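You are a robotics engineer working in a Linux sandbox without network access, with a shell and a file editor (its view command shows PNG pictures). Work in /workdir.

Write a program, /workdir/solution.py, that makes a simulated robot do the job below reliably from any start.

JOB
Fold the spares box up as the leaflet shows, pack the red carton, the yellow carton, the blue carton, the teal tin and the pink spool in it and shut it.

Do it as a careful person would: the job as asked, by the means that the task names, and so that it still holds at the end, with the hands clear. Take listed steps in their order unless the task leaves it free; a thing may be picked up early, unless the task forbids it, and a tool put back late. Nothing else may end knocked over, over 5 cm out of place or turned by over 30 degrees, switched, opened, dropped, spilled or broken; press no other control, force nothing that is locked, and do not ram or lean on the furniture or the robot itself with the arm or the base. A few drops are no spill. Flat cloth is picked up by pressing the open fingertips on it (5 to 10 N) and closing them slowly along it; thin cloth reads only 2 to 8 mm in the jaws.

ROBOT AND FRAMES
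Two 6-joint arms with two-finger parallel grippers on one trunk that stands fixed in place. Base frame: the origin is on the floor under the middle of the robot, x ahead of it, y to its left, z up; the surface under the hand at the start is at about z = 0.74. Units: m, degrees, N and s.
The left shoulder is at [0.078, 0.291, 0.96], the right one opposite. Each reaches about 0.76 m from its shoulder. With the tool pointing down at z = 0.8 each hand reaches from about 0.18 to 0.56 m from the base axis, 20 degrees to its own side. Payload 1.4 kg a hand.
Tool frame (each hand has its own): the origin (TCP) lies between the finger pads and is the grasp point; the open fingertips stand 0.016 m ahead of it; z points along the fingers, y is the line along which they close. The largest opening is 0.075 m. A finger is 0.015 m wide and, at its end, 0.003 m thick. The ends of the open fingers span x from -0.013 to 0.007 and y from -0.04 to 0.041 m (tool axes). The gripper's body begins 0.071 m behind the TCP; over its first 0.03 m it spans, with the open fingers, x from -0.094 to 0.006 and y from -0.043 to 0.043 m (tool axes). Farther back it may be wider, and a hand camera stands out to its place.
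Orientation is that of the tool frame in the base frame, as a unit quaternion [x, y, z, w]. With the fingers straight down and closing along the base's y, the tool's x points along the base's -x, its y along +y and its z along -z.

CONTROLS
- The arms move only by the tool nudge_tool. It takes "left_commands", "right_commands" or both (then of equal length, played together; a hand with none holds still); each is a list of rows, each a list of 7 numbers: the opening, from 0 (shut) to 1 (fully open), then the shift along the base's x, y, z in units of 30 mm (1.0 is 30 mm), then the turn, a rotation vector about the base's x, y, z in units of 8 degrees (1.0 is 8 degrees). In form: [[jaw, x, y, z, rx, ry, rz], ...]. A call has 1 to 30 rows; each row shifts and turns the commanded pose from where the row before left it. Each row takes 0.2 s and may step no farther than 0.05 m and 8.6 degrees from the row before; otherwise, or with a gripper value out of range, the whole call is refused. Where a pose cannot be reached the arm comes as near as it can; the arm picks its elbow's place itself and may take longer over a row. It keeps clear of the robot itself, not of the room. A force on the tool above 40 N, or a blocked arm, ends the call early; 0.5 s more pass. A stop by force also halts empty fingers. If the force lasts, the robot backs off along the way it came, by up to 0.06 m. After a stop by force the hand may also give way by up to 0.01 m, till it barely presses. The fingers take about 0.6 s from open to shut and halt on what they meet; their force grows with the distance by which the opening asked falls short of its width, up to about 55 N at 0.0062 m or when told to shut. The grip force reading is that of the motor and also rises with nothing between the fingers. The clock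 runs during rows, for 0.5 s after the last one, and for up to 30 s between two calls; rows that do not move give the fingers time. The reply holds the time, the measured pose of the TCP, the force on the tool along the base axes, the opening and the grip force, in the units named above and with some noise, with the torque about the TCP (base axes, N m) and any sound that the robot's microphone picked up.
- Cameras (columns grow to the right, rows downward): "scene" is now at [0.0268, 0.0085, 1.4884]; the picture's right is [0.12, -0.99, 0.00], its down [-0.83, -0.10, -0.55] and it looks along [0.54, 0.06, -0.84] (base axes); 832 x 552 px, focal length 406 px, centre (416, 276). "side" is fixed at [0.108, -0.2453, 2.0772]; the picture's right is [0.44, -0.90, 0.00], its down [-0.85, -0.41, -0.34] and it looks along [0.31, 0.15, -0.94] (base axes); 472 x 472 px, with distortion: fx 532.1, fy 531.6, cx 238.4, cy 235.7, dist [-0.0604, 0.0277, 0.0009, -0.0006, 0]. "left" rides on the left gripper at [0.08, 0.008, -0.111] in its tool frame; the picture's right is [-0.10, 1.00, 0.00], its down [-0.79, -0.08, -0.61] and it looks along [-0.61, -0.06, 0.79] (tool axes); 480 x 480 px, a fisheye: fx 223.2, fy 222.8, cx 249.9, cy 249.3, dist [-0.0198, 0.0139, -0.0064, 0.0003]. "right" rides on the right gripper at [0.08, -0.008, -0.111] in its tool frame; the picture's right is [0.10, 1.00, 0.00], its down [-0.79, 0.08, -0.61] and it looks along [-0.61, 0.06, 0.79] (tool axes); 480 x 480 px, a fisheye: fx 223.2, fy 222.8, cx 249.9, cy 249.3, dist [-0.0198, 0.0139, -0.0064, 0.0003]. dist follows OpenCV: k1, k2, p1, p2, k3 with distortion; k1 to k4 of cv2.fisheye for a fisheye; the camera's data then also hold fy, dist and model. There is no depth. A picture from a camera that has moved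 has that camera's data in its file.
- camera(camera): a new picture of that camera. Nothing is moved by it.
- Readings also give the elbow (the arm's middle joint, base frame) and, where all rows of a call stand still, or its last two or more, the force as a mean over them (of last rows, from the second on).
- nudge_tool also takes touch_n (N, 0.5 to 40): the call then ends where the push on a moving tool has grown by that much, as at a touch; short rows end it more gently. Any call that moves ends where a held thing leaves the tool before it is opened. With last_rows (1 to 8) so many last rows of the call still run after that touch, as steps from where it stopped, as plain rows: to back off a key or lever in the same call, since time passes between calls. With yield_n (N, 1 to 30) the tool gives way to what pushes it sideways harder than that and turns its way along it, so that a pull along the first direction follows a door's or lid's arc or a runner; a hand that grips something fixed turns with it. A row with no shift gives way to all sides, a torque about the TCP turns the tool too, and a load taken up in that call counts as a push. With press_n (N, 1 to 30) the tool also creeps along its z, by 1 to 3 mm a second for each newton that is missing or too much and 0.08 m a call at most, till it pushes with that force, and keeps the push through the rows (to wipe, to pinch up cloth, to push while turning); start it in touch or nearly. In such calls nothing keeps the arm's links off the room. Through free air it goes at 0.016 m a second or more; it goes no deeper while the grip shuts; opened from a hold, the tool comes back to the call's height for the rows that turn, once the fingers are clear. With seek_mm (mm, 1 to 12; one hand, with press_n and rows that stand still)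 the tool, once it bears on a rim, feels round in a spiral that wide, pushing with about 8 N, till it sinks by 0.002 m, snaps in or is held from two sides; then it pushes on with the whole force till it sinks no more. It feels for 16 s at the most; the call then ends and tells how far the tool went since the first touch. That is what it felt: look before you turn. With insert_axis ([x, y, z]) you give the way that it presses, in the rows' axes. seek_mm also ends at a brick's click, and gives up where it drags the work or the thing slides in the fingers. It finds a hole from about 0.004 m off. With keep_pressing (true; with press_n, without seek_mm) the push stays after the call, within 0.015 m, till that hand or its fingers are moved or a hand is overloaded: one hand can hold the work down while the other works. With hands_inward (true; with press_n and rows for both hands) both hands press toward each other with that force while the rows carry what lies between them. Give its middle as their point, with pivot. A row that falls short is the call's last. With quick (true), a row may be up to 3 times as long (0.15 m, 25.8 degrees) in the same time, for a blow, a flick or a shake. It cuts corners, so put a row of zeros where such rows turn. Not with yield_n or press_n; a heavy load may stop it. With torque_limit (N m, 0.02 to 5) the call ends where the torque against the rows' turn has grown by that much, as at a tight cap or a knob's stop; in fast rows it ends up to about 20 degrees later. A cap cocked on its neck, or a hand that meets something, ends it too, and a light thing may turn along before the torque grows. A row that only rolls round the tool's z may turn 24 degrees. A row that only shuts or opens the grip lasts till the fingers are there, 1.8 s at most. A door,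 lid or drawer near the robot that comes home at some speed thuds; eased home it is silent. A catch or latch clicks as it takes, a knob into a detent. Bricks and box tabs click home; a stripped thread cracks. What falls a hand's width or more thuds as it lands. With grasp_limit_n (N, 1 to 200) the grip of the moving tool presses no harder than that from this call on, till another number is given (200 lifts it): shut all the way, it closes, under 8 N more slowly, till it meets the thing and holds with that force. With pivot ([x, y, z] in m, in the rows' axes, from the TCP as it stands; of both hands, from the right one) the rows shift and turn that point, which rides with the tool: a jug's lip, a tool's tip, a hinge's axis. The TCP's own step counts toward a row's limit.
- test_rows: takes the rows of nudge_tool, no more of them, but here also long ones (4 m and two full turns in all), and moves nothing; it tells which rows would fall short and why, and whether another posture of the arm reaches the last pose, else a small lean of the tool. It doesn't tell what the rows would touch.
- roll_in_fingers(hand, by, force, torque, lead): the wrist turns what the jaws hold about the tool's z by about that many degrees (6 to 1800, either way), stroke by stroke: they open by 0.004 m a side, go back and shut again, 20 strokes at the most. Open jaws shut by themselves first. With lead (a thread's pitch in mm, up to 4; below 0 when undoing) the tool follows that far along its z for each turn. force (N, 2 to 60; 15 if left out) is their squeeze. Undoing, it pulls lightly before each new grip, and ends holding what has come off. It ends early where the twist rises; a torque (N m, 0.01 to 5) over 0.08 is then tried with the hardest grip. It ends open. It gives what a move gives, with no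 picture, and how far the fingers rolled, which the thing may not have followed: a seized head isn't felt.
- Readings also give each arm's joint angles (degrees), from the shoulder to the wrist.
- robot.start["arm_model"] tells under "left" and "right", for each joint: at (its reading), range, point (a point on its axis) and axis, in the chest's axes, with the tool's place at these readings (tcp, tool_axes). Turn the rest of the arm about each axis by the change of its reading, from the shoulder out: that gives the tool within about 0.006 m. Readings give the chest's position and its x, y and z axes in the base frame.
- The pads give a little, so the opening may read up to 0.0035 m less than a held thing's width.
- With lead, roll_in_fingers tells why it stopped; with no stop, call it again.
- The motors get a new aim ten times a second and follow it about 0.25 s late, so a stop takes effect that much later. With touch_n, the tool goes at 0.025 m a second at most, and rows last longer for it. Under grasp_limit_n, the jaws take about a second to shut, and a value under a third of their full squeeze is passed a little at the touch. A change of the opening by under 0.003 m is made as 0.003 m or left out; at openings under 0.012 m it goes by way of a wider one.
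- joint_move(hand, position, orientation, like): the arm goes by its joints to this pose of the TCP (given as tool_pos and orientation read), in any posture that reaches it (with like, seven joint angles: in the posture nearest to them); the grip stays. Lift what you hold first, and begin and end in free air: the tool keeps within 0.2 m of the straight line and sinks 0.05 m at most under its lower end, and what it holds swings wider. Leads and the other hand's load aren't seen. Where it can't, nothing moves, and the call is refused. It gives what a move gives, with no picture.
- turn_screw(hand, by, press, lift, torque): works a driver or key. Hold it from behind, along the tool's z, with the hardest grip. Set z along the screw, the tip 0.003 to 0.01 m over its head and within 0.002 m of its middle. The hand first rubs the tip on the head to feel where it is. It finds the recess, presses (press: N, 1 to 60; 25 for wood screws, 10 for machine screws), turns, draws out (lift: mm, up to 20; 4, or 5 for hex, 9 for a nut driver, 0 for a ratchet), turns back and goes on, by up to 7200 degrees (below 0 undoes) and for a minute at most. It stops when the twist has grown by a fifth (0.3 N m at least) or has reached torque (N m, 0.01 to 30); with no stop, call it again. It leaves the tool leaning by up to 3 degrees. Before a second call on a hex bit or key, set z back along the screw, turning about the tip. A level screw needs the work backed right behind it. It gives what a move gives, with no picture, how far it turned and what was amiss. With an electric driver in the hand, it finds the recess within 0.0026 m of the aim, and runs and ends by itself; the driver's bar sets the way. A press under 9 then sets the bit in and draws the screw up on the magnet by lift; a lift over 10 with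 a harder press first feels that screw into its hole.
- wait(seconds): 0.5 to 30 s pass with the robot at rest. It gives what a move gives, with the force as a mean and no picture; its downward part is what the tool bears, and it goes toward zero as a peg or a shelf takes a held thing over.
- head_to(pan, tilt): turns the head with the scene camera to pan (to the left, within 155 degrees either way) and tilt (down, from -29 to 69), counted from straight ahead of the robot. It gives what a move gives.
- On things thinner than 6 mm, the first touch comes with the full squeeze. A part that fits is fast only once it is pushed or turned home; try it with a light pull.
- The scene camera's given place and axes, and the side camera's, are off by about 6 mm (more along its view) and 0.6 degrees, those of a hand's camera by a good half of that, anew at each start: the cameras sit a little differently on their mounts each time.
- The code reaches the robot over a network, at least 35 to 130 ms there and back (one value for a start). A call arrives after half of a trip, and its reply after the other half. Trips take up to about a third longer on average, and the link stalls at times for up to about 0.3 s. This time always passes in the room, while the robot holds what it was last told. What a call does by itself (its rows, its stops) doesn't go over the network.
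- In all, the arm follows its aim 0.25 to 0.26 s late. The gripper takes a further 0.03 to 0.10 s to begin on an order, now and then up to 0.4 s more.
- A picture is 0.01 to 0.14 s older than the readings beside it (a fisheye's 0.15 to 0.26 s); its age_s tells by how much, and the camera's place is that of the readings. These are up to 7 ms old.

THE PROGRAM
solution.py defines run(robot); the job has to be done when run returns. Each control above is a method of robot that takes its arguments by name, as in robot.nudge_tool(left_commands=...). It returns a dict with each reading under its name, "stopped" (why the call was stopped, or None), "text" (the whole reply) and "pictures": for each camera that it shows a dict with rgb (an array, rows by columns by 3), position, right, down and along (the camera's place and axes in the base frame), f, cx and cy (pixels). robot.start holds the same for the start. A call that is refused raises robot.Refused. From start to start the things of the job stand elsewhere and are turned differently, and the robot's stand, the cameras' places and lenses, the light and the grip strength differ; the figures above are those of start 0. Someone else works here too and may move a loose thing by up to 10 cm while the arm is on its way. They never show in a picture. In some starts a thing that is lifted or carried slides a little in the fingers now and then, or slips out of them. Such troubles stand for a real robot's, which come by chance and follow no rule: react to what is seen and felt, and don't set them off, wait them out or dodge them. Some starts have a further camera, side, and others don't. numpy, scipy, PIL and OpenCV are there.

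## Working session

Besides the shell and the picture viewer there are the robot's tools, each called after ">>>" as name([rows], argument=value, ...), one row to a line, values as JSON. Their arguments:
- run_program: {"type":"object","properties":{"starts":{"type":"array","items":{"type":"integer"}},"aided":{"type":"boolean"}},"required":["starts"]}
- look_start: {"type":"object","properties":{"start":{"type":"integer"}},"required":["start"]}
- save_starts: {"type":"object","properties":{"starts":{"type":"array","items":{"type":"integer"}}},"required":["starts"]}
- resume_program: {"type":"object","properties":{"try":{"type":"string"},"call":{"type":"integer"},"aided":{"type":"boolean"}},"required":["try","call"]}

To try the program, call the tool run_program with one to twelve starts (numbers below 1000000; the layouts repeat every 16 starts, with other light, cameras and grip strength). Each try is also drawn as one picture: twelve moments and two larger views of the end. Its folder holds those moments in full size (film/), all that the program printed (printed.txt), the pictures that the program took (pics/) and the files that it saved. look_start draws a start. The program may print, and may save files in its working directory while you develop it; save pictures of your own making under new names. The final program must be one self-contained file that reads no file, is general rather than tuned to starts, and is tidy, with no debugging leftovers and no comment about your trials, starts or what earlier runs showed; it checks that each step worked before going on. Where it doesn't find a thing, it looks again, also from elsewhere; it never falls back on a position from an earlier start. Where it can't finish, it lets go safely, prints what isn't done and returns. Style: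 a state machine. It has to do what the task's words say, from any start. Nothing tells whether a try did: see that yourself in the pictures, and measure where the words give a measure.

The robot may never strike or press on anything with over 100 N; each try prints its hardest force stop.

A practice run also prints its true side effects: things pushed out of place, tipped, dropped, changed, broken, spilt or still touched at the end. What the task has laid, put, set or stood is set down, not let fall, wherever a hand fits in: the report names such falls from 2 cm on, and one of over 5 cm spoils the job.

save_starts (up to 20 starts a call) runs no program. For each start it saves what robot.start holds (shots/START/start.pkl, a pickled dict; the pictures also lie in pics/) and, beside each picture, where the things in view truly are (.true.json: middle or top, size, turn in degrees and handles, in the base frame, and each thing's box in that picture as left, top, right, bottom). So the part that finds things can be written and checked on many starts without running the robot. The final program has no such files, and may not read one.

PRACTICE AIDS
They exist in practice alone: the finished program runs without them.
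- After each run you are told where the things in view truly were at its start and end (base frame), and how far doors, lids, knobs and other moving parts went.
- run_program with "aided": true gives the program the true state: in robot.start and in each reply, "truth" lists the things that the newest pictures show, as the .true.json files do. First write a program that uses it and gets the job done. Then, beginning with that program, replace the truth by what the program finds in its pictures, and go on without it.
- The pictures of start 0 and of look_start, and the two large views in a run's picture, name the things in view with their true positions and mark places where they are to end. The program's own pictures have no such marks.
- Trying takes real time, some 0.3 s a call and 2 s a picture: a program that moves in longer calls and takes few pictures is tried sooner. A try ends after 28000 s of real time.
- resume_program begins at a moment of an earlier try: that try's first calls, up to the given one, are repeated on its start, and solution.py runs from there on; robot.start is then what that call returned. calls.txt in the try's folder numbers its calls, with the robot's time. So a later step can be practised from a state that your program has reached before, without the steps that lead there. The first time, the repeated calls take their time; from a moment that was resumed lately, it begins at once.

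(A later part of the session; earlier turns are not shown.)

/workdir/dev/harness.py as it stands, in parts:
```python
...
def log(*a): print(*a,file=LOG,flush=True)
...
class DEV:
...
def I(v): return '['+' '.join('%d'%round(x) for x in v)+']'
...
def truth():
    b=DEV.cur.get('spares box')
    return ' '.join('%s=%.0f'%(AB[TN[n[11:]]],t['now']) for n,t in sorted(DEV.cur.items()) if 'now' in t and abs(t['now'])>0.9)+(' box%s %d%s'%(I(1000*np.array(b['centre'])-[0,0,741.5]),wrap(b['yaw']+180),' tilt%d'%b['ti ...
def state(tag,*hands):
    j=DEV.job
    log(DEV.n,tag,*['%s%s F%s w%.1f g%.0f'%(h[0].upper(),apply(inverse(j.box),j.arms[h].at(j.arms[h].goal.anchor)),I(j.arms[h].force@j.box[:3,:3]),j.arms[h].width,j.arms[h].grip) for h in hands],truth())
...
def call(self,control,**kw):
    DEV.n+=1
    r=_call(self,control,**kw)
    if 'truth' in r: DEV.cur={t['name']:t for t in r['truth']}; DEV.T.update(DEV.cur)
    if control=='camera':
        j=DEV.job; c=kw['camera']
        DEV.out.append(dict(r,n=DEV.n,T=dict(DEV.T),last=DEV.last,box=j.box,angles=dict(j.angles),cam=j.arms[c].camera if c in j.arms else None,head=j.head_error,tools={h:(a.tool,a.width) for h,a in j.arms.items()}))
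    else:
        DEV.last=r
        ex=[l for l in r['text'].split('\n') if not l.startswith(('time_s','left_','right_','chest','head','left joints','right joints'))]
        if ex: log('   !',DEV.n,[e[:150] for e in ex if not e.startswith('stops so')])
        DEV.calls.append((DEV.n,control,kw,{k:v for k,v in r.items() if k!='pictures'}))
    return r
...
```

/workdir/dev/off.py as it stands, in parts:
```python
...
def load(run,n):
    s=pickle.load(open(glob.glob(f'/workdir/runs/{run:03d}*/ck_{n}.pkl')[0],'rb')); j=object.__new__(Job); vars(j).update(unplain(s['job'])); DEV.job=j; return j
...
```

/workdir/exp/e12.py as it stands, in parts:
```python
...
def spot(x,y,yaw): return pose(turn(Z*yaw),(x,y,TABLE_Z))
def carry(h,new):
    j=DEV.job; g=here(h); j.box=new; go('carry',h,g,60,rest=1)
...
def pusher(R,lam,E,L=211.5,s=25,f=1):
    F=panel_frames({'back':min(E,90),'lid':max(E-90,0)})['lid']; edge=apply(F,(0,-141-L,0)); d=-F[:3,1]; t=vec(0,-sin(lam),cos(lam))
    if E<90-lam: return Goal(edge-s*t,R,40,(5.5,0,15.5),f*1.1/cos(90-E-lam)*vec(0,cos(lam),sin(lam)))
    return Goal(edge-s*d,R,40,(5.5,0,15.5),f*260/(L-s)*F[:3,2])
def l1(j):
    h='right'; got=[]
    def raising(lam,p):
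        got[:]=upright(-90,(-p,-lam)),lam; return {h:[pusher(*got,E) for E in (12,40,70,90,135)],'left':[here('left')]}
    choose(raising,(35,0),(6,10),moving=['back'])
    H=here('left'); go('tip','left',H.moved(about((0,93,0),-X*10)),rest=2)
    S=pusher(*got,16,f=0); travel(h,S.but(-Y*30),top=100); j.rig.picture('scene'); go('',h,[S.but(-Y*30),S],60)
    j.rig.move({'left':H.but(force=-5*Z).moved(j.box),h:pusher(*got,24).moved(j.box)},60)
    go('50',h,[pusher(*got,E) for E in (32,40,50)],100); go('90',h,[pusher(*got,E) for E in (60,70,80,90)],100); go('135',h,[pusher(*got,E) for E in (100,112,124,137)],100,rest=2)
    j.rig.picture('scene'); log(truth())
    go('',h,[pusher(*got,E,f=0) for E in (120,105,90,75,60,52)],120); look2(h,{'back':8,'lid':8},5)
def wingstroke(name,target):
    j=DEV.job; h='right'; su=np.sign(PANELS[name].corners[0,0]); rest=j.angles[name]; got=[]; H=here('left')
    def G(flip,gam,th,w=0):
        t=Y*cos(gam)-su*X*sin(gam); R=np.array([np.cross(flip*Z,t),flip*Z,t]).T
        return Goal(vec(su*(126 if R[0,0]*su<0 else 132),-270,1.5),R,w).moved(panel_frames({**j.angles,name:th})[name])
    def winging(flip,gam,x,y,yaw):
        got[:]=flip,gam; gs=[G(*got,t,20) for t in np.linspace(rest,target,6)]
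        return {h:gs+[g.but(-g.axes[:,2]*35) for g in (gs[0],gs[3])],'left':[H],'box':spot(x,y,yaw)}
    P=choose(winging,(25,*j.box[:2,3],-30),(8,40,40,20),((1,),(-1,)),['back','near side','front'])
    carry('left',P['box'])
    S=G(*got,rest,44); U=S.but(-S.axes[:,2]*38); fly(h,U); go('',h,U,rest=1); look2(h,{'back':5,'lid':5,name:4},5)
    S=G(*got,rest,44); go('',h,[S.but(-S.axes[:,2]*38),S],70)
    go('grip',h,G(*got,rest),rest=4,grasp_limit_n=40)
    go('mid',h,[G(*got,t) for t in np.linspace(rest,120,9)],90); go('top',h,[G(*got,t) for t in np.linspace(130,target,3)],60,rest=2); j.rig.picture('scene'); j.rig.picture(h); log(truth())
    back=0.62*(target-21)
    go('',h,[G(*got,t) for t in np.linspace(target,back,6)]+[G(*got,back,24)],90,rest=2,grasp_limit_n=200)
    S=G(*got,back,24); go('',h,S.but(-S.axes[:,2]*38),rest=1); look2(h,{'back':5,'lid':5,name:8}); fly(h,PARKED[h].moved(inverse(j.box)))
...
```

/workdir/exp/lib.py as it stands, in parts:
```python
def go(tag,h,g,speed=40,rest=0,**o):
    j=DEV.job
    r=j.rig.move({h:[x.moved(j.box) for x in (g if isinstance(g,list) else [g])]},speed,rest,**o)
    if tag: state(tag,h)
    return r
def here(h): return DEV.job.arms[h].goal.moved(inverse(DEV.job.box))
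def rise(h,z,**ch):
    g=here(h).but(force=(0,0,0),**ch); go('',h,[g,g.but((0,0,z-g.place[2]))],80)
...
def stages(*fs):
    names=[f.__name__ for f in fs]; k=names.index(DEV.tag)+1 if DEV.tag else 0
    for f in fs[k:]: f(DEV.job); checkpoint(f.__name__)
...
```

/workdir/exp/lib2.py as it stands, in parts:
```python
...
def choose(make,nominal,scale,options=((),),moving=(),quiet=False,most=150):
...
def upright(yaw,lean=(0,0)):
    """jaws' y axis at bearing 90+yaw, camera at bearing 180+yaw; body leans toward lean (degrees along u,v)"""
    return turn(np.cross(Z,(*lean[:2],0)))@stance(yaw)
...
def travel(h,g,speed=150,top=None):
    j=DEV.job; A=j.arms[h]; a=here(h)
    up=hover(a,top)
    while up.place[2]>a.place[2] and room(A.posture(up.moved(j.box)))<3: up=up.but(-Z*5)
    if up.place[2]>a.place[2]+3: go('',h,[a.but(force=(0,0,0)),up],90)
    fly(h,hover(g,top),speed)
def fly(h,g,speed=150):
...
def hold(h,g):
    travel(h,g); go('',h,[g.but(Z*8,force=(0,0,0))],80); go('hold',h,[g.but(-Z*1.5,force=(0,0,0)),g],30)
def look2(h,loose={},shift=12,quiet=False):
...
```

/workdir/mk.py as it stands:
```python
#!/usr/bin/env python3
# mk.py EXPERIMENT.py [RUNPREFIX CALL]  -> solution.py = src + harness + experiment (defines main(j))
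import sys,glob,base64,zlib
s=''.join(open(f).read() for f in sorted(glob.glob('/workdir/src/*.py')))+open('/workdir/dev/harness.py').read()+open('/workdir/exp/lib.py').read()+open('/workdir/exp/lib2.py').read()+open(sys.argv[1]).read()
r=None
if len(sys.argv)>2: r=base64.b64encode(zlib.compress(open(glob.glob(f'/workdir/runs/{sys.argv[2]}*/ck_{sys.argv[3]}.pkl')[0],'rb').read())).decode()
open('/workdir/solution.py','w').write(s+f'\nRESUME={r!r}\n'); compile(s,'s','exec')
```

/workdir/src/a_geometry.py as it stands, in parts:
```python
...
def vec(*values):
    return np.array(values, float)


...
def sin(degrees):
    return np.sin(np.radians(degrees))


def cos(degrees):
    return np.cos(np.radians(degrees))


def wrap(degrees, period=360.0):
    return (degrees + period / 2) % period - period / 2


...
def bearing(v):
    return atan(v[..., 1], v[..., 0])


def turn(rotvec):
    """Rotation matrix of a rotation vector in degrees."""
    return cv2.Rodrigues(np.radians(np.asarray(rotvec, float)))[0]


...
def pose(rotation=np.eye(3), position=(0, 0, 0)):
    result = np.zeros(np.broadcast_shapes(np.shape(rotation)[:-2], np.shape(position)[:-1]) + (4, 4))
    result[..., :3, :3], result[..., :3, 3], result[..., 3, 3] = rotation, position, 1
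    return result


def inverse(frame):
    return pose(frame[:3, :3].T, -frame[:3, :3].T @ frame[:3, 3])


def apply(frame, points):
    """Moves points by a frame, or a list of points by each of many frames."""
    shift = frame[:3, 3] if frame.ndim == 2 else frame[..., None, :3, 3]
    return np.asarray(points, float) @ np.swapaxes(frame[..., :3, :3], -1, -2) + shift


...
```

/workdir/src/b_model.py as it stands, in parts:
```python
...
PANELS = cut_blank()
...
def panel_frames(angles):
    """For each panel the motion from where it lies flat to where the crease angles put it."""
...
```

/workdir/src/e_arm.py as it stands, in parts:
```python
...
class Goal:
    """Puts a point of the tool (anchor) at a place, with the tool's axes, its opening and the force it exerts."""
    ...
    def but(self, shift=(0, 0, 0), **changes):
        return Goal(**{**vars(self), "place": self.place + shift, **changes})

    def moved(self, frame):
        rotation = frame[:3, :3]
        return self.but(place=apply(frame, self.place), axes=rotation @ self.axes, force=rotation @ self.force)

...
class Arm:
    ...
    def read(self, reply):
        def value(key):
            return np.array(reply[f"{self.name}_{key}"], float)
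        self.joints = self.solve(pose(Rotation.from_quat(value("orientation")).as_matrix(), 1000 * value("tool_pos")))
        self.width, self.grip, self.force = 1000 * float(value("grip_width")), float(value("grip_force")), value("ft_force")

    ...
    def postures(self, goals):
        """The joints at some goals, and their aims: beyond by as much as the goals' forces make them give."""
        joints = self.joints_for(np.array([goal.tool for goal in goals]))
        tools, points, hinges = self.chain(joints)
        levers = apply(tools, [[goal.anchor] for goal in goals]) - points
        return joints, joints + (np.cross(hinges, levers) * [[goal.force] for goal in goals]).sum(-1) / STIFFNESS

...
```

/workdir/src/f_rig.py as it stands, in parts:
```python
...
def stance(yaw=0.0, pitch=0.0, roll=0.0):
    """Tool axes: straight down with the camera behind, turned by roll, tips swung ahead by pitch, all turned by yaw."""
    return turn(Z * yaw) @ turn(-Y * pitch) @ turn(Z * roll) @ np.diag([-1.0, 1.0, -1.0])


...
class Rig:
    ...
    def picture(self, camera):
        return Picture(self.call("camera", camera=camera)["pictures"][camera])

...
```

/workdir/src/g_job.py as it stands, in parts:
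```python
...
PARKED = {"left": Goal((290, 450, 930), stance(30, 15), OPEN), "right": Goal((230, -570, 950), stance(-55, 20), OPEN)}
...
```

```bash
cd /workdir && python3 - <<'EOF'
s=open('/workdir/dev/harness.py').read()
s=s.replace("""    if 'truth' in r: DEV.cur={t['name']:t for t in r['truth']}; DEV.T.update(DEV.cur)
""","""    if 'truth' in r: DEV.cur={t['name']:t for t in r['truth']}; infer(DEV.cur); DEV.T.update(DEV.cur)
""")
s=s.replace("def state(tag","""def infer(c):
    b=c.get('spares box') or DEV.T.get('spares box'); p='spares box '
    if not b or b['tilt']>1: return
    B=inverse(pose(turn(Z*(b['yaw']+180)),1000*np.array(b['centre'])))
    obs=[(apply(B,1000*np.array(c[p+n][k]))[1:],L) for n,k,L in (('lid flap','pivot',172),('lid','centre',86),('left lid wing','centre',89),('right lid wing','centre',89)) if p+n in c and ('wing' not in n or abs(c[p+n]['now'])<2)]
    if not obs: return
    def f(x): return np.r_[np.concatenate([o-vec(-91.5-49.5*cos(x[0])-L*cos(x.sum()),49.5*sin(x[0])+L*sin(x.sum())) for o,L in obs]),[10*(v-c[p+n]['now']) for v,n in zip(x,('back wall','lid')) if p+n in c]]
    for v,n in zip(least_squares(f,[50,40]).x,('back wall','lid')): c.setdefault(p+n,dict(now=v,guess=True))
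def state(tag""")
open('/workdir/dev/harness.py','w').write(s)
s=open('/workdir/exp/e12.py').read()
s=s[:s.index('def wingstroke')]
s=s.replace("(12,40,70,90,135)","(12,40,70,90,112)").replace("(100,112,124,137)","(100,112)").replace("(120,105,90,75,60,52)","(105,90,75,60,45,35)")
s+='''
def bend(name,point,direction,configs,release,gam0=(25,8),yaw0=-30):
    j=DEV.job; h='right'; got=[]; H=here('left')
    def G(flip,gam,c,w=0):
        t=direction(gam); R=np.array([np.cross(flip*Z,t),flip*Z,t]).T
        return Goal(vec(*point(R),1.5),R,w).moved(panel_frames({**j.angles,**c})[name])
    def between(a,b,step=14):
        a={**j.angles,**a}; b={**j.angles,**b}; n=int(max(abs(a[k]-b[k]) for k in a)/step)+1
        return [{k:a[k]+(b[k]-a[k])*(i+1)/n for k in a} for i in range(n)]
    def way(cs,step=14): return [c for a,b in zip(cs,cs[1:]) for c in between(a,b,step)]
    coarse=[{}]+way([{},*configs,release],40)
    def bending(flip,gam,x,y,yaw):
        got[:]=flip,gam; gs=[G(*got,c,20) for c in coarse]
        return {h:gs+[g.but(-g.axes[:,2]*30) for g in (gs[0],gs[-1])],'left':[H],'box':spot(x,y,yaw)}
    P=choose(bending,(gam0[0],*j.box[:2,3],yaw0),(gam0[1],40,40,20),((1,),(-1,)),['back','near side','front'],most=40)
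    carry('left',P['box'])
    S=G(*got,{},44); U=S.but(-S.axes[:,2]*38); fly(h,U); go('',h,U,rest=1); look2(h,{'back':5,'lid':5,name:4},5)
    S=G(*got,{},44); go('',h,[S.but(-S.axes[:,2]*38),S],70)
    go('grip',h,G(*got,{}),rest=4,grasp_limit_n=40)
    for a,b in zip([{},*configs],configs): go('at',h,[G(*got,c) for c in way([a,b])],90,rest=1)
    j.rig.picture(h); j.rig.picture('scene'); log(truth())
    go('',h,[G(*got,c) for c in way([configs[-1],release])]+[G(*got,release,24)],90,rest=2,grasp_limit_n=200)
    S=G(*got,release,24); go('',h,S.but(-S.axes[:,2]*34),rest=1); look2(h,{'back':5,'lid':5,name:8}); away()
def away(): fly('right',PARKED['right'].moved(inverse(DEV.job.box)))
def flapgrip(configs,release): bend('flap',lambda R:(0,-334),lambda g:Y*cos(g)+X*sin(g),configs,release,(15,25),-15)
def wingstroke(name,target):
    su=np.sign(PANELS[name].corners[0,0])
    bend(name,lambda R:(su*(126 if R[0,0]*su<0 else 132),-270),lambda g:Y*cos(g)-su*X*sin(g),[{name:120},{name:target}],{name:.62*(target-21)})
def l2(j): away(); flapgrip([dict(back=48,lid=25),dict(back=38,lid=72)],dict(back=37,lid=35))
def w1(j): wingstroke('near wing',158)
def w2(j): wingstroke('far wing',158)
def main(j): stages(f3,m1,l1,l2,w1,w2)
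'''
open('/workdir/exp/e12.py','w').write(s)
EOF
./mk.py exp/e12.py 058 330
```

```text
(no output)
```

>>> resume_program(try="058_start11", call=330, aided=true)

```text
start 11: the program ran to its end; ended at 933 s after 63 calls; force stops 0; side effects: spares right side is still touched; picture: runs/059_start11/film.png
truly, at the start (base frame, m): spares box middle [0.439, -0.161, 0.741], turned -179.0 degrees; red carton middle [0.283, 0.11, 0.751], turned -91.0 degrees; spares box inside top [0.439, -0.163, 0.743], turned -179.0 degrees; yellow carton middle [0.372, 0.09, 0.751], turned -105.0 degrees; blue carton middle [0.527, 0.086, 0.751], turned -97.0 degrees; teal tin middle [0.365, 0.164, 0.751], turned -97.0 degrees; pink spool middle [0.477, 0.172, 0.748], turned -100.0 degrees; spares box right side middle [0.313, -0.163, 0.741], turned to 0.0 degrees (shut 90.0, open 0.0); spares box right back ear middle [0.316, -0.279, 0.741], turned to 0.0 degrees (shut 90.0, open 0.0); spares box right front ear middle [0.311, -0.046, 0.741], turned to -0.0 degrees (shut 90.0, open 0.0); spares box back wall middle [0.442, -0.277, 0.741], turned to -0.0 degrees (shut 90.0, open 0.0); spares box front wall middle [0.437, -0.045, 0.741], turned to -0.0 degrees (shut 90.0, open 0.0); spares box wall top middle [0.437, -0.017, 0.741], turned to -0.0 degrees (shut 90.0, open 0.0); spares box inner wall middle [0.436, 0.011, 0.741], turned to 0.0 degrees (shut 90.0, open 0.0); spares box left side middle [0.566, -0.159, 0.741], turned to 0.0 degrees (shut 90.0, open 0.0); spares box left back ear middle [0.568, -0.274, 0.741], turned to 0.0 degrees (shut 90.0, open 0.0)
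truly, at the end (base frame, m): spares box middle [0.426, -0.118, 0.742], turned 137.0 degrees; red carton middle [0.283, 0.11, 0.751], turned -91.0 degrees; spares box inside top [0.424, -0.12, 0.743], turned 137.0 degrees; yellow carton middle [0.372, 0.09, 0.751], turned -105.0 degrees; blue carton middle [0.527, 0.086, 0.751], turned -97.0 degrees; teal tin middle [0.365, 0.164, 0.751], turned -97.0 degrees; pink spool middle [0.477, 0.172, 0.748], turned -100.0 degrees; spares box right side middle [0.352, -0.049, 0.766], turned to 91.1 degrees (shut 90.0, open 0.0); spares box inner wall middle [0.484, -0.057, 0.767], turned to 89.8 degrees (shut 90.0, open 0.0); spares box front wall middle [0.489, -0.052, 0.766], turned to 89.4 degrees (shut 90.0, open 0.0); spares box wall top middle [0.486, -0.054, 0.791], turned to 89.3 degrees (shut 90.0, open 0.0); spares box right back ear middle [0.31, -0.133, 0.765], turned to 86.5 degrees (shut 90.0, open 0.0); spares box back wall middle [0.347, -0.201, 0.751], turned to 23.0 degrees (shut 90.0, open 0.0); spares box left side middle [0.499, -0.188, 0.766], turned to 89.9 degrees (shut 90.0, open 0.0); spares box left back ear middle [0.417, -0.235, 0.766], turned to 86.0 degrees (shut 90.0, open 0.0); spares box lid flap middle [0.23, -0.325, 0.885], turned to -16.1 degrees (shut 90.0, open 0.0)
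truly, parts that move: spares box right side turns from 90 (shut) to 0 (open) degrees: 0 at the start, 0 to 91.3 on the way, 91.1 at the end; spares box right back ear turns from 90 (shut) to 0 (open) degrees: 0 at the start, 0 to 89.1 on the way, 86.5 at the end; spares box right front ear turns from 90 (shut) to 0 (open) degrees: -0 at the start, -0 to 89.6 on the way, 89.6 at the end; spares box back wall turns from 90 (shut) to 0 (open) degrees: -0 at the start, -1.9 to 29.5 on the way, 23 at the end; spares box front wall turns from 90 (shut) to 0 (open) degrees: -0 at the start, -0 to 89.5 on the way, 89.4 at the end; spares box wall top turns from 90 (shut) to 0 (open) degrees: -0 at the start, -0 to 90.5 on the way, 89.3 at the end; spares box inner wall turns from 90 (shut) to 0 (open) degrees: 0 at the start, 0 to 90.1 on the way, 89.8 at the end; spares box left side turns from 90 (shut) to 0 (open) degrees: 0 at the start, 0 to 90 on the way, 89.9 at the end
```

```bash
cd /workdir && ./lq
```

```text
== 059_start11
  plan raising 9.7 () [35 0] {'lcard': 4.4}
331 tip L[-101.8   61.8   24.3] F[0 0 0] w2.2 g36 BW=-2 box[388 -112 14] -11 tilt9
336 50 R[  -0.1 -248.5  180.9] F[1 -2 0] w40.6 g0 BW=24 L=29 Fl=2 box[389 -108 0] -10
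337 90 R[ -1.  -93.8 239.3] F[1 -2 0] w40.6 g0 BW=63 L=30 Fl=2 box[389 -108 0] -10
338 135 R[ -2.1 -24.7 225.7] F[-1 -1 -1] w40.6 g0 BW=81 L=30 Fl=2 box[389 -108 0] -10
BW=81 L=30 Fl=2 box[389 -108 0] -10
  look 3 96 0.76 [1 1 7 -1 0 -1] BW 30(30) L 11(12)
CHECKPOINT 342 l1 t=823
  plan bending 0.0 (1,) [17 399 -105 -13] {}
344 carry L[-108.    50.6   17.7] F[-2 -1 5] w2.2 g37 BW=29 L=12 Fl=1 box[385 -111 0] -14
  look 5 57 0.66 [-3 -1 2 0 0 0] BW 30(29) L 11(12) Fl -1(1)
350 grip R[   0.8 -281.   154.6] F[0 0 0] w2.3 g34 BW=30 L=12 Fl=2 box[386 -111 0] -14
351 at R[   1.5 -181.6  223.5] F[-1 -1 -2] w2.3 g34 BW=55 L=18 Fl=1 box[388 -111 0] -14
352 at R[ -3.4 -67.6 223.9] F[-2 -1 2] w2.3 g34 BW=60 L=47 Fl=4 box[388 -111 0] -14
BW=60 L=47 Fl=4 box[388 -111 0] -14
  look 9 103 0.68 [1 3 -9 0 0 0] BW 28(28) L 17(18) Fl 6(1)
CHECKPOINT 359 l2 t=856
  plan bending 2.6 (1,) [15 374 -143 -3] {}
360 carry L[-104.    60.7   17.8] F[0 2 7] w2.2 g37 BW=28 L=18 Fl=1 box[369 -137 0] -3
  look 11 65 0.64 [1 5 10 -1 0 -1] BW 27(28) L 18(18) Wn 0(0)
366 grip R[-133.  -225.1  119.5] F[0 -1 2] w2.3 g34 BW=27 L=19 Fl=1 Wn=1 box[369 -137 0] -3
368 at R[ -83.8 -205.8  138.2] F[-2 -1 0] w2.3 g34 BW=28 L=18 Fl=-34 Wn=118 box[369 -137 0] -2
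369 at R[ -81.  -216.9  127.7] F[-3 0 0] w6.7 g34 BW=25 L=18 Fl=-29 Wn=135 box[371 -139 0] -4
BW=25 L=18 Fl=-29 Wn=135 box[371 -139 0] -4
  look 15 98 0.73 [-1 4 -1 0 0 -1] BW 28(29) L 13(13) Wn 74(76)
  route right 2 0 0
CHECKPOINT 376 w1 t=893
  plan bending 4.0 (1,) [20 450 -118 -43] {'rjoint': 1.7}
377 carry L[-118.8   42.2   17.5] F[-4 -1 6] w2.2 g37 BW=29 L=13 Fl=-16 box[423 -119 0] -43
  look 17 43 0.43 [-1 -1 -2 0 0 0] BW 29(29) L 10(13) Wf -2(0)
383 grip R[ 124.7 -231.9  111.1] F[-2 1 -1] w2.0 g34 BW=28 L=15 Fl=-16 box[423 -118 0] -43
385 at R[  72.2 -213.9  128.6] F[0 0 1] w2.2 g35 BW=21 Wf=114 L=21 Fl=-16 box[424 -118 0] -43
386 at R[  60.1 -224.   113.9] F[-2 -1 1] w2.2 g34 BW=19 Wf=153 L=22 Fl=-16 Wn=76 box[427 -118 0] -42
BW=19 Wf=153 L=22 Fl=-16 Wn=76 box[427 -118 0] -42
  look 21 59 0.60 [1 -12 -1 0 0 1] BW 27(23) L 15(19) Wf 80(81)
CHECKPOINT 393 w2 t=933
```

```bash
cd /workdir
python3 - <<'EOF'
s=open('/workdir/exp/e12.py').read()
s=s[:s.index('def main')]
s+='''
def fl(j): flapgrip([dict(back=25,lid=15,flap=40),dict(back=10,lid=12,flap=100)],dict(back=22,lid=15,flap=48))
def letgo(j):
    carry('left',spot(405,-100,-5)); go('','left',here('left').but(opening=30,force=(0,0,0)),rest=2,grasp_limit_n=200); rise('left',80); look2('left',{'back':5,'lid':5,'flap':5},10)
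def shutter(E,r,f=1,lam=35):
    R=upright(-90,(0,-lam))
    if E<=55: return pusher(R,lam,E,172,22,f)
    F=panel_frames({'back':min(E-15,90),'lid':max(E-90,15)})['lid']
    return Goal(apply(F,(0,-141-r,0)),R,40,(5.5,0,15.5),f*260/r*(F[:3,2]+.3*F[:3,1]))
def c1(j):
    hold('left',Goal((0,87,54),upright(0,45*Y),0,force=-8*Z))
    h='right'; S=shutter(j.angles['back']+j.angles['lid']-4,150,0); fly(h,S.but(-Y*40)); go('',h,S)
    go('90',h,[shutter(E,150) for E in (45,55,65,78,90)],90)
    for E,r in ((105,125),(120,100),(130,85),(140,80),(150,80)): go(str(E),h,shutter(E,r),60,rest=1)
    j.rig.picture('left'); j.rig.picture('right'); j.rig.picture('scene'); log(truth())
def main(j): stages(f3,m1,l1,l2,w1,w2,fl,letgo,c1)
'''
open('/workdir/exp/e12.py','w').write(s)
EOF
./mk.py exp/e12.py 059 393
```

```text
(no output)
```

>>> resume_program(try="059_start11", call=393, aided=true)

```text
start 11: the program ran to its end; ended at 998 s after 36 calls; force stops 0; side effects: spares lid is still touched; spares roll is still touched; picture: runs/060_start11/film.png
truly, at the start (base frame, m): spares box middle [0.439, -0.161, 0.741], turned -179.0 degrees; red carton middle [0.283, 0.11, 0.751], turned -91.0 degrees; spares box inside top [0.439, -0.163, 0.743], turned -179.0 degrees; yellow carton middle [0.372, 0.09, 0.751], turned -105.0 degrees; blue carton middle [0.527, 0.086, 0.751], turned -97.0 degrees; teal tin middle [0.365, 0.164, 0.751], turned -97.0 degrees; pink spool middle [0.477, 0.172, 0.748], turned -100.0 degrees; spares box right side middle [0.313, -0.163, 0.741], turned to 0.0 degrees (shut 90.0, open 0.0); spares box right back ear middle [0.316, -0.279, 0.741], turned to 0.0 degrees (shut 90.0, open 0.0); spares box right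 front ear middle [0.311, -0.046, 0.741], turned to -0.0 degrees (shut 90.0, open 0.0); spares box back wall middle [0.442, -0.277, 0.741], turned to -0.0 degrees (shut 90.0, open 0.0); spares box front wall middle [0.437, -0.045, 0.741], turned to -0.0 degrees (shut 90.0, open 0.0); spares box wall top middle [0.437, -0.017, 0.741], turned to -0.0 degrees (shut 90.0, open 0.0); spares box inner wall middle [0.436, 0.011, 0.741], turned to 0.0 degrees (shut 90.0, open 0.0); spares box left side middle [0.566, -0.159, 0.741], turned to 0.0 degrees (shut 90.0, open 0.0); spares box left back ear middle [0.568, -0.274, 0.741], turned to 0.0 degrees (shut 90.0, open 0.0)
truly, at the end (base frame, m): spares box middle [0.407, -0.075, 0.741], turned 176.0 degrees; red carton middle [0.283, 0.11, 0.751], turned -91.0 degrees; spares box inside top [0.407, -0.076, 0.743], turned 176.0 degrees; yellow carton middle [0.372, 0.09, 0.751], turned -105.0 degrees; blue carton middle [0.527, 0.086, 0.751], turned -97.0 degrees; teal tin middle [0.365, 0.164, 0.751], turned -97.0 degrees; pink spool middle [0.477, 0.172, 0.748], turned -100.0 degrees; spares box wall top middle [0.414, 0.014, 0.791], turned to 89.3 degrees (shut 90.0, open 0.0); spares box lid middle [0.404, -0.116, 0.856], turned to 47.3 degrees (shut 90.0, open 0.0); spares box inner wall middle [0.413, 0.01, 0.767], turned to 89.8 degrees (shut 90.0, open 0.0); spares box front wall middle [0.414, 0.017, 0.766], turned to 89.4 degrees (shut 90.0, open 0.0); spares box back wall middle [0.4, -0.169, 0.766], turned to 83.3 degrees (shut 90.0, open 0.0); spares box left lid wing middle [0.506, -0.107, 0.846], turned to 78.9 degrees (shut 90.0, open 0.0); spares box right lid wing middle [0.303, -0.092, 0.847], turned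 to 73.1 degrees (shut 90.0, open 0.0); spares box right back ear middle [0.326, -0.158, 0.766], turned to 89.1 degrees (shut 90.0, open 0.0); spares box left back ear middle [0.475, -0.169, 0.766], turned to 89.1 degrees (shut 90.0, open 0.0)
truly, parts that move: spares box right side turns from 90 (shut) to 0 (open) degrees: 0 at the start, 0 to 91.3 on the way, 90 at the end; spares box right back ear turns from 90 (shut) to 0 (open) degrees: 0 at the start, 0 to 89.1 on the way, 89.1 at the end; spares box right front ear turns from 90 (shut) to 0 (open) degrees: -0 at the start, -0 to -0 on the way, -0 at the end; spares box back wall turns from 90 (shut) to 0 (open) degrees: -0 at the start, -2 to 83.3 on the way, 83.3 at the end; spares box front wall turns from 90 (shut) to 0 (open) degrees: -0 at the start, -0 to 89.4 on the way, 89.4 at the end; spares box wall top turns from 90 (shut) to 0 (open) degrees: -0 at the start, -0 to 89.4 on the way, 89.3 at the end; spares box inner wall turns from 90 (shut) to 0 (open) degrees: 0 at the start, 0 to 89.8 on the way, 89.8 at the end; spares box left side turns from 90 (shut) to 0 (open) degrees: 0 at the start, 0 to 90 on the way, 89.9 at the end
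```

```bash
cd /workdir && ./lq; python3 dev/mont.py s500 -3 -2 -1
```

```text
== 060_start11
  plan bending 0.0 (1,) [15 439 -111 -15] {}
394 carry L[-96.6  55.1  17.5] F[2 1 7] w2.2 g37 BW=23 L=19 Fl=-16 Wn=76 box[438 -114 2] -16 tilt1
  look 1 69 0.62 [0 1 4 0 1 -1] BW 25(23) L 17(19) Fl -20(-16)
400 grip R[  -0.6 -284.9  144.3] F[0 0 -1] w2.3 g35 BW=24 Wf=81 L=17 Fl=-14 Wn=76 box[438 -115 0] -16
401 at R[  -0.4 -269.6  156.6] F[0 0 0] w2.3 g35 BW=23 Wf=81 L=22 Fl=35 Wn=76 box[437 -116 0] -16
402 at R[  -1.  -292.2   96.6] F[0 -1 1] w2.3 g35 BW=6 Wf=81 L=20 Fl=97 Wn=76 box[437 -116 2] -16 tilt1
BW=6 Wf=81 L=20 Fl=97 Wn=76 box[437 -116 2] -16 tilt1
  look 5 77 0.62 [-1 6 -5 0 0 0] BW 20(18) L 18(19) Fl 46(49)
CHECKPOINT 409 fl t=965
410 carry L[-97.8  53.5  17.6] F[0 0 6] w2.2 g37 BW=18 Fl=49 box[406 -102 4] -4 tilt2
  look 7 68 0.62 [2 2 0 0 0 0] BW 16(16) L 19(18) Fl 49(49)
CHECKPOINT 414 letgo t=970
418 hold L[-0.  85.4 49. ] F[2 0 6] w0.0 g43 BW=16 L=18 Fl=49 box[402 -99 0] -4
421 90 R[  -2.3 -105.8  200.3] F[2 -1 0] w39.8 g0 BW=59 Wf=81 L=35 Fl=49 Wn=76 box[402 -99 0] -4
422 105 R[ -2.8 -60.4 173.2] F[-1 -1 1] w39.8 g0 BW=71 Wf=81 L=40 Fl=49 Wn=76 box[402 -99 0] -4
423 120 R[ -1.2 -42.1 140.7] F[-1 -1 1] w39.8 g0 BW=77 Wf=81 L=46 Fl=49 Wn=76 box[402 -99 0] -4
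424 130 R[ -1.4 -38.6 120.4] F[-1 -1 4] w39.8 g0 BW=82 Wf=81 L=48 Fl=49 Wn=76 box[402 -99 0] -4
425 140 R[  0.6 -33.1 114.3] F[-2 -4 6] w39.8 g0 BW=83 Wf=80 L=48 Fl=49 Wn=75 box[404 -91 0] -4
426 150 R[  2.8 -23.8 105.1] F[-1 -3 7] w39.8 g0 BW=83 Wf=79 L=47 Wn=73 box[407 -75 0] -4
BW=83 Wf=79 L=47 Wn=73 box[407 -75 0] -4
CHECKPOINT 429 c1 t=997
```

View /tmp/a.png

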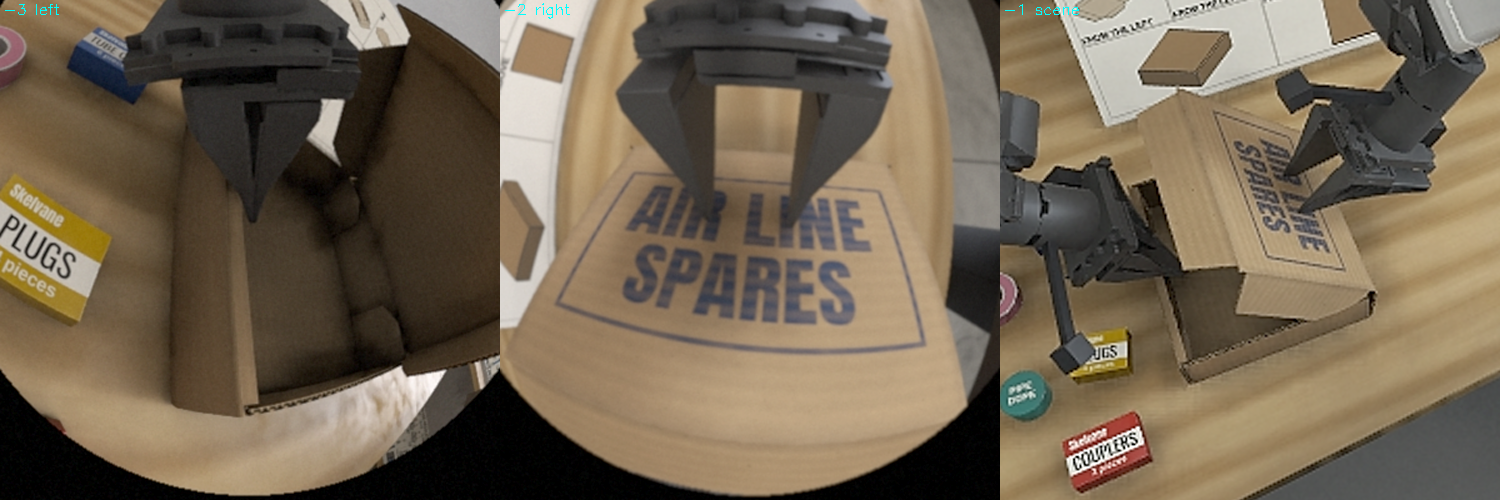

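```bash
cd /workdir
python3 - <<'EOF'
s=open('/workdir/exp/e12.py').read()
s=s[:s.index('def c1')]
s=s.replace("gam0=(25,8),yaw0=-30):","gam0=(25,8),yaw0=-30,flips=((1,),(-1,))):").replace("(gam0[1],40,40,20),((1,),(-1,)),","(gam0[1],40,40,20),flips,")
s=s.replace("{name:.62*(target-21)})","{name:98},flips=((su,),))")
s+='''
def w3(j): wingstroke('far wing',168); wingstroke('near wing',168)
SLOT={'red carton':(0,-38,44,22),'blue carton':(62,-38,42,22),'yellow carton':(-62,-38,40,22),'pink spool':(42,38,54,16),'teal tin':(-45,38,42,22)}
def pk(j):
    h='left'
    for name,(u,v,w,H) in SLOT.items():
        t=DEV.T[name]; c=apply(inverse(j.box),1000*np.array(t['centre'])); c[2]=4; yaw=wrap(t['yaw']-bearing(j.box[:3,0])+90,180)-90; rnd='carton' not in name
        def packing(flip,lean,a,b):
            A=Goal(c,stance((-60+a if rnd else yaw+flip),lean),w+20); B=Goal((u,v,7),stance(-90+b*rnd,lean),w+8)
            return {h:[A,B,A.but(Z*65),B.but(Z*65)]}
        A,B=choose(packing,(15,0,0),(12,40,20),((0,),(180,)),['floor'])[h][:2]
        travel(h,A); go('',h,A.but(Z*30),rest=1); go('',h,A,60); go('pick',h,A.but(opening=0),rest=4,grasp_limit_n=10)
        go('',h,[A.but(Z*65,opening=0),B.but(Z*65,opening=0)],100); go('put',h,B.but(opening=0),60,rest=1); go('',h,B,rest=2,grasp_limit_n=200); rise(h,80)
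    look2(h,{},5); j.rig.picture('scene'); log([I(apply(inverse(j.box),1000*np.array(DEV.T[n]['centre']))) for n in SLOT])
def c1(j):
    g=Goal((0,88,30),upright(0,-20*X),36); travel('left',g); go('','left',g,60); go('grip','left',g.but(opening=0),rest=4,grasp_limit_n=30)
    h='right'; S=shutter(j.angles['back']+j.angles['lid']-4,150,0); fly(h,S.but(-Y*40)); go('',h,S)
    go('90',h,[shutter(E,150) for E in (45,55,65,78,90)],90); go('105',h,shutter(105,125),60,rest=1)
    go('','left',g,rest=2,grasp_limit_n=200); go('off','left',[g.but(Z*35),Goal((0,150,90),upright(0,45*Y),0)],80)
    for E,r in ((120,105),(130,90),(140,80),(150,75)): go(str(E),h,shutter(E,r),60,rest=1)
    j.rig.picture('left'); j.rig.picture('right'); j.rig.picture('scene'); log(truth())
def main(j): stages(f3,m1,l1,l2,w1,w2,w3,fl,letgo,pk,c1)
'''
open('/workdir/exp/e12.py','w').write(s)
EOF
./mk.py exp/e12.py 059 393
```

```text
(no output)
```

>>> resume_program(try="059_start11", call=393, aided=true)

```text
start 11: the program ran to its end; ended at 933 s after 0 calls; force stops 0; side effects: spares right side is still touched; picture: runs/061_start11/film.png
truly, at the start (base frame, m): spares box middle [0.439, -0.161, 0.741], turned -179.0 degrees; red carton middle [0.283, 0.11, 0.751], turned -91.0 degrees; spares box inside top [0.439, -0.163, 0.743], turned -179.0 degrees; yellow carton middle [0.372, 0.09, 0.751], turned -105.0 degrees; blue carton middle [0.527, 0.086, 0.751], turned -97.0 degrees; teal tin middle [0.365, 0.164, 0.751], turned -97.0 degrees; pink spool middle [0.477, 0.172, 0.748], turned -100.0 degrees; spares box right side middle [0.313, -0.163, 0.741], turned to 0.0 degrees (shut 90.0, open 0.0); spares box right back ear middle [0.316, -0.279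, 0.741], turned to 0.0 degrees (shut 90.0, open 0.0); spares box right front ear middle [0.311, -0.046, 0.741], turned to -0.0 degrees (shut 90.0, open 0.0); spares box back wall middle [0.442, -0.277, 0.741], turned to -0.0 degrees (shut 90.0, open 0.0); spares box front wall middle [0.437, -0.045, 0.741], turned to -0.0 degrees (shut 90.0, open 0.0); spares box wall top middle [0.437, -0.017, 0.741], turned to -0.0 degrees (shut 90.0, open 0.0); spares box inner wall middle [0.436, 0.011, 0.741], turned to 0.0 degrees (shut 90.0, open 0.0); spares box left side middle [0.566, -0.159, 0.741], turned to 0.0 degrees (shut 90.0, open 0.0); spares box left back ear middle [0.568, -0.274, 0.741], turned to 0.0 degrees (shut 90.0, open 0.0)
truly, at the end (base frame, m): spares box middle [0.426, -0.118, 0.742], turned 137.0 degrees; red carton middle [0.283, 0.11, 0.751], turned -91.0 degrees; spares box inside top [0.424, -0.12, 0.743], turned 137.0 degrees; yellow carton middle [0.372, 0.09, 0.751], turned -105.0 degrees; blue carton middle [0.527, 0.086, 0.751], turned -97.0 degrees; teal tin middle [0.365, 0.164, 0.751], turned -97.0 degrees; pink spool middle [0.477, 0.172, 0.748], turned -100.0 degrees; spares box right side middle [0.352, -0.049, 0.766], turned to 91.1 degrees (shut 90.0, open 0.0); spares box inner wall middle [0.484, -0.057, 0.767], turned to 89.8 degrees (shut 90.0, open 0.0); spares box front wall middle [0.489, -0.052, 0.766], turned to 89.4 degrees (shut 90.0, open 0.0); spares box wall top middle [0.486, -0.054, 0.791], turned to 89.3 degrees (shut 90.0, open 0.0); spares box right back ear middle [0.31, -0.133, 0.765], turned to 86.5 degrees (shut 90.0, open 0.0); spares box back wall middle [0.347, -0.201, 0.751], turned to 23.0 degrees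 (shut 90.0, open 0.0); spares box left side middle [0.499, -0.188, 0.766], turned to 89.9 degrees (shut 90.0, open 0.0); spares box left back ear middle [0.417, -0.235, 0.766], turned to 86.0 degrees (shut 90.0, open 0.0); spares box lid flap middle [0.23, -0.325, 0.885], turned to -16.1 degrees (shut 90.0, open 0.0)
truly, parts that move: spares box right side turns from 90 (shut) to 0 (open) degrees: 0 at the start, 0 to 91.1 on the way, 91.1 at the end; spares box right back ear turns from 90 (shut) to 0 (open) degrees: 0 at the start, 0 to 86.5 on the way, 86.5 at the end; spares box right front ear turns from 90 (shut) to 0 (open) degrees: -0 at the start, -0 to -0 on the way, -0 at the end; spares box back wall turns from 90 (shut) to 0 (open) degrees: -0 at the start, -0 to 23 on the way, 23 at the end; spares box front wall turns from 90 (shut) to 0 (open) degrees: -0 at the start, -0 to 89.4 on the way, 89.4 at the end; spares box wall top turns from 90 (shut) to 0 (open) degrees: -0 at the start, -0 to 89.3 on the way, 89.3 at the end; spares box inner wall turns from 90 (shut) to 0 (open) degrees: 0 at the start, 0 to 89.8 on the way, 89.8 at the end; spares box left side turns from 90 (shut) to 0 (open) degrees: 0 at the start, 0 to 89.9 on the way, 89.9 at the end
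```

```bash
cd /workdir && ./lq; python3 dev/mont.py s500 -3 -2 -1
```

```text
== 061_start11
  plan bending 68.6 (np.float64(1.0),) [27 446 -106 -39] {'rjoint': 10.2, 'box': 5.7}
choose:961 < bend:1210 < wingstroke:1223 < w3:1237 < stages:878 < main:1257 AssertionError('no plan')Traceback (most recent call last):
  File "/workdir/dev/mont.py", line 13, in <module>
    r=out[i]; (f,c),=r['pictures'].items(); im=c['rgb']
      ~~~^^^
IndexError: list index out of range
```

```bash
cd /workdir && python3 - <<'EOF'
s=open('/workdir/exp/e12.py').read()
s=s.replace("""    def G(flip,gam,c,w=0):
""","""    def G(flip,gam,up,c,w=0):
        c={**j.angles,**c}; c['back']+=up*('wing' in name)*np.interp(c[name],(100,150),(0,1))
""").replace("def bending(flip,gam,x,y,yaw):\n        got[:]=flip,gam;","def bending(flip,gam,up,x,y,yaw):\n        got[:]=flip,gam,up;").replace("(gam0[0],*j.box[:2,3],yaw0),(gam0[1],40,40,20)","(gam0[0],10,*j.box[:2,3],yaw0),(gam0[1],20,40,40,20)")
open('/workdir/exp/e12.py','w').write(s)
EOF
./mk.py exp/e12.py 059 393; cat > /tmp/t.py <<'EOF'
exec(open('/workdir/dev/off.py').read())
j=load(59,393)
_c=choose
def choose(*a,**k):
    k['most']=1e9; P=_c(*a,**k); print(j.arms['right'].postures([g.moved(P['box']) for g in P['right']])[0][[0,2,4]]); raise KeyError
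for n in ('far wing','near wing'):
    try: wingstroke(n,166)
    except KeyError: pass
EOF
python3 /tmp/t.py
```

```text
  plan bending 0.2 (np.float64(1.0),) [26 15 446 -118 -41] {}
[[-16.5   9.2 115.9  44.9 -24.4 -54.7]
 [  8.1 -17.  143.7  22.7   1.9 -86.3]
 [  4.1 -14.  140.   25.6  -2.4 -78.9]]
  plan bending 0.0 (np.float64(-1.0),) [25 10 439 -112 -30] {}
[[ 16.6 -40.9 153.3  42.2 -14.3 -50.6]
 [ -3.   -7.6 133.6  51.1 -28.1 -35.8]
 [-17.5  13.5 123.3  59.5 -37.1 -13.7]]
```

>>> resume_program(try="059_start11", call=393, aided=true)

```text
start 11: the program ran to its end; ended at 1199 s after 119 calls; force stops 0; side effects: sp clips broken; spares lid is still touched; picture: runs/062_start11/film.png
truly, at the start (base frame, m): spares box middle [0.439, -0.161, 0.741], turned -179.0 degrees; red carton middle [0.283, 0.11, 0.751], turned -91.0 degrees; spares box inside top [0.439, -0.163, 0.743], turned -179.0 degrees; yellow carton middle [0.372, 0.09, 0.751], turned -105.0 degrees; blue carton middle [0.527, 0.086, 0.751], turned -97.0 degrees; teal tin middle [0.365, 0.164, 0.751], turned -97.0 degrees; pink spool middle [0.477, 0.172, 0.748], turned -100.0 degrees; spares box right side middle [0.313, -0.163, 0.741], turned to 0.0 degrees (shut 90.0, open 0.0); spares box right back ear middle [0.316, -0.279, 0.741], turned to 0.0 degrees (shut 90.0, open 0.0); spares box right front ear middle [0.311, -0.046, 0.741], turned to -0.0 degrees (shut 90.0, open 0.0); spares box back wall middle [0.442, -0.277, 0.741], turned to -0.0 degrees (shut 90.0, open 0.0); spares box front wall middle [0.437, -0.045, 0.741], turned to -0.0 degrees (shut 90.0, open 0.0); spares box wall top middle [0.437, -0.017, 0.741], turned to -0.0 degrees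 (shut 90.0, open 0.0); spares box inner wall middle [0.436, 0.011, 0.741], turned to 0.0 degrees (shut 90.0, open 0.0); spares box left side middle [0.566, -0.159, 0.741], turned to 0.0 degrees (shut 90.0, open 0.0); spares box left back ear middle [0.568, -0.274, 0.741], turned to 0.0 degrees (shut 90.0, open 0.0)
truly, at the end (base frame, m): spares box middle [0.397, -0.107, 0.741], turned 175.0 degrees; red carton middle [0.274, 0.18, 0.751], turned -92.0 degrees; spares box inside top [0.396, -0.109, 0.743], turned 175.0 degrees; yellow carton middle [0.33, -0.138, 0.754], turned -94.0 degrees; blue carton middle [0.452, -0.148, 0.754], turned -94.0 degrees; teal tin middle [0.353, -0.06, 0.754], turned 167.0 degrees; pink spool middle [0.44, -0.076, 0.751], turned -132.0 degrees; spares box lid middle [0.395, -0.121, 0.83], turned to 62.6 degrees (shut 90.0, open 0.0); spares box lid flap middle [0.403, -0.026, 0.861], turned to 50.2 degrees (shut 90.0, open 0.0); spares box wall top middle [0.404, -0.019, 0.791], turned to 88.1 degrees (shut 90.0, open 0.0); spares box back wall middle [0.389, -0.198, 0.766], turned to 90.5 degrees (shut 90.0, open 0.0); spares box front wall middle [0.404, -0.015, 0.766], turned to 89.4 degrees (shut 90.0, open 0.0); spares box left lid wing middle [0.493, -0.117, 0.814], turned to 90.4 degrees (shut 90.0, open 0.0); spares box inner wall middle [0.404, -0.023, 0.767], turned to 91.1 degrees (shut 90.0, open 0.0); spares box right lid wing middle [0.299, -0.101, 0.814], turned to 89.2 degrees (shut 90.0, open 0.0); spares box left back ear middle [0.463, -0.201, 0.766], turned to 90.0 degrees (shut 90.0, open 0.0)
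truly, parts that move: spares box right side turns from 90 (shut) to 0 (open) degrees: 0 at the start, 0 to 91.6 on the way, 89.7 at the end; spares box right back ear turns from 90 (shut) to 0 (open) degrees: 0 at the start, 0 to 87.8 on the way, 86.2 at the end; spares box right front ear turns from 90 (shut) to 0 (open) degrees: -0 at the start, -0 to -0 on the way, -0 at the end; spares box back wall turns from 90 (shut) to 0 (open) degrees: -0 at the start, -0 to 90.5 on the way, 90.5 at the end; spares box front wall turns from 90 (shut) to 0 (open) degrees: -0 at the start, -0 to 89.5 on the way, 89.4 at the end; spares box wall top turns from 90 (shut) to 0 (open) degrees: -0 at the start, -0 to 89.4 on the way, 88.1 at the end; spares box inner wall turns from 90 (shut) to 0 (open) degrees: 0 at the start, 0 to 91.2 on the way, 91.1 at the end; spares box left side turns from 90 (shut) to 0 (open) degrees: 0 at the start, 0 to 89.9 on the way, 89.4 at the end
```

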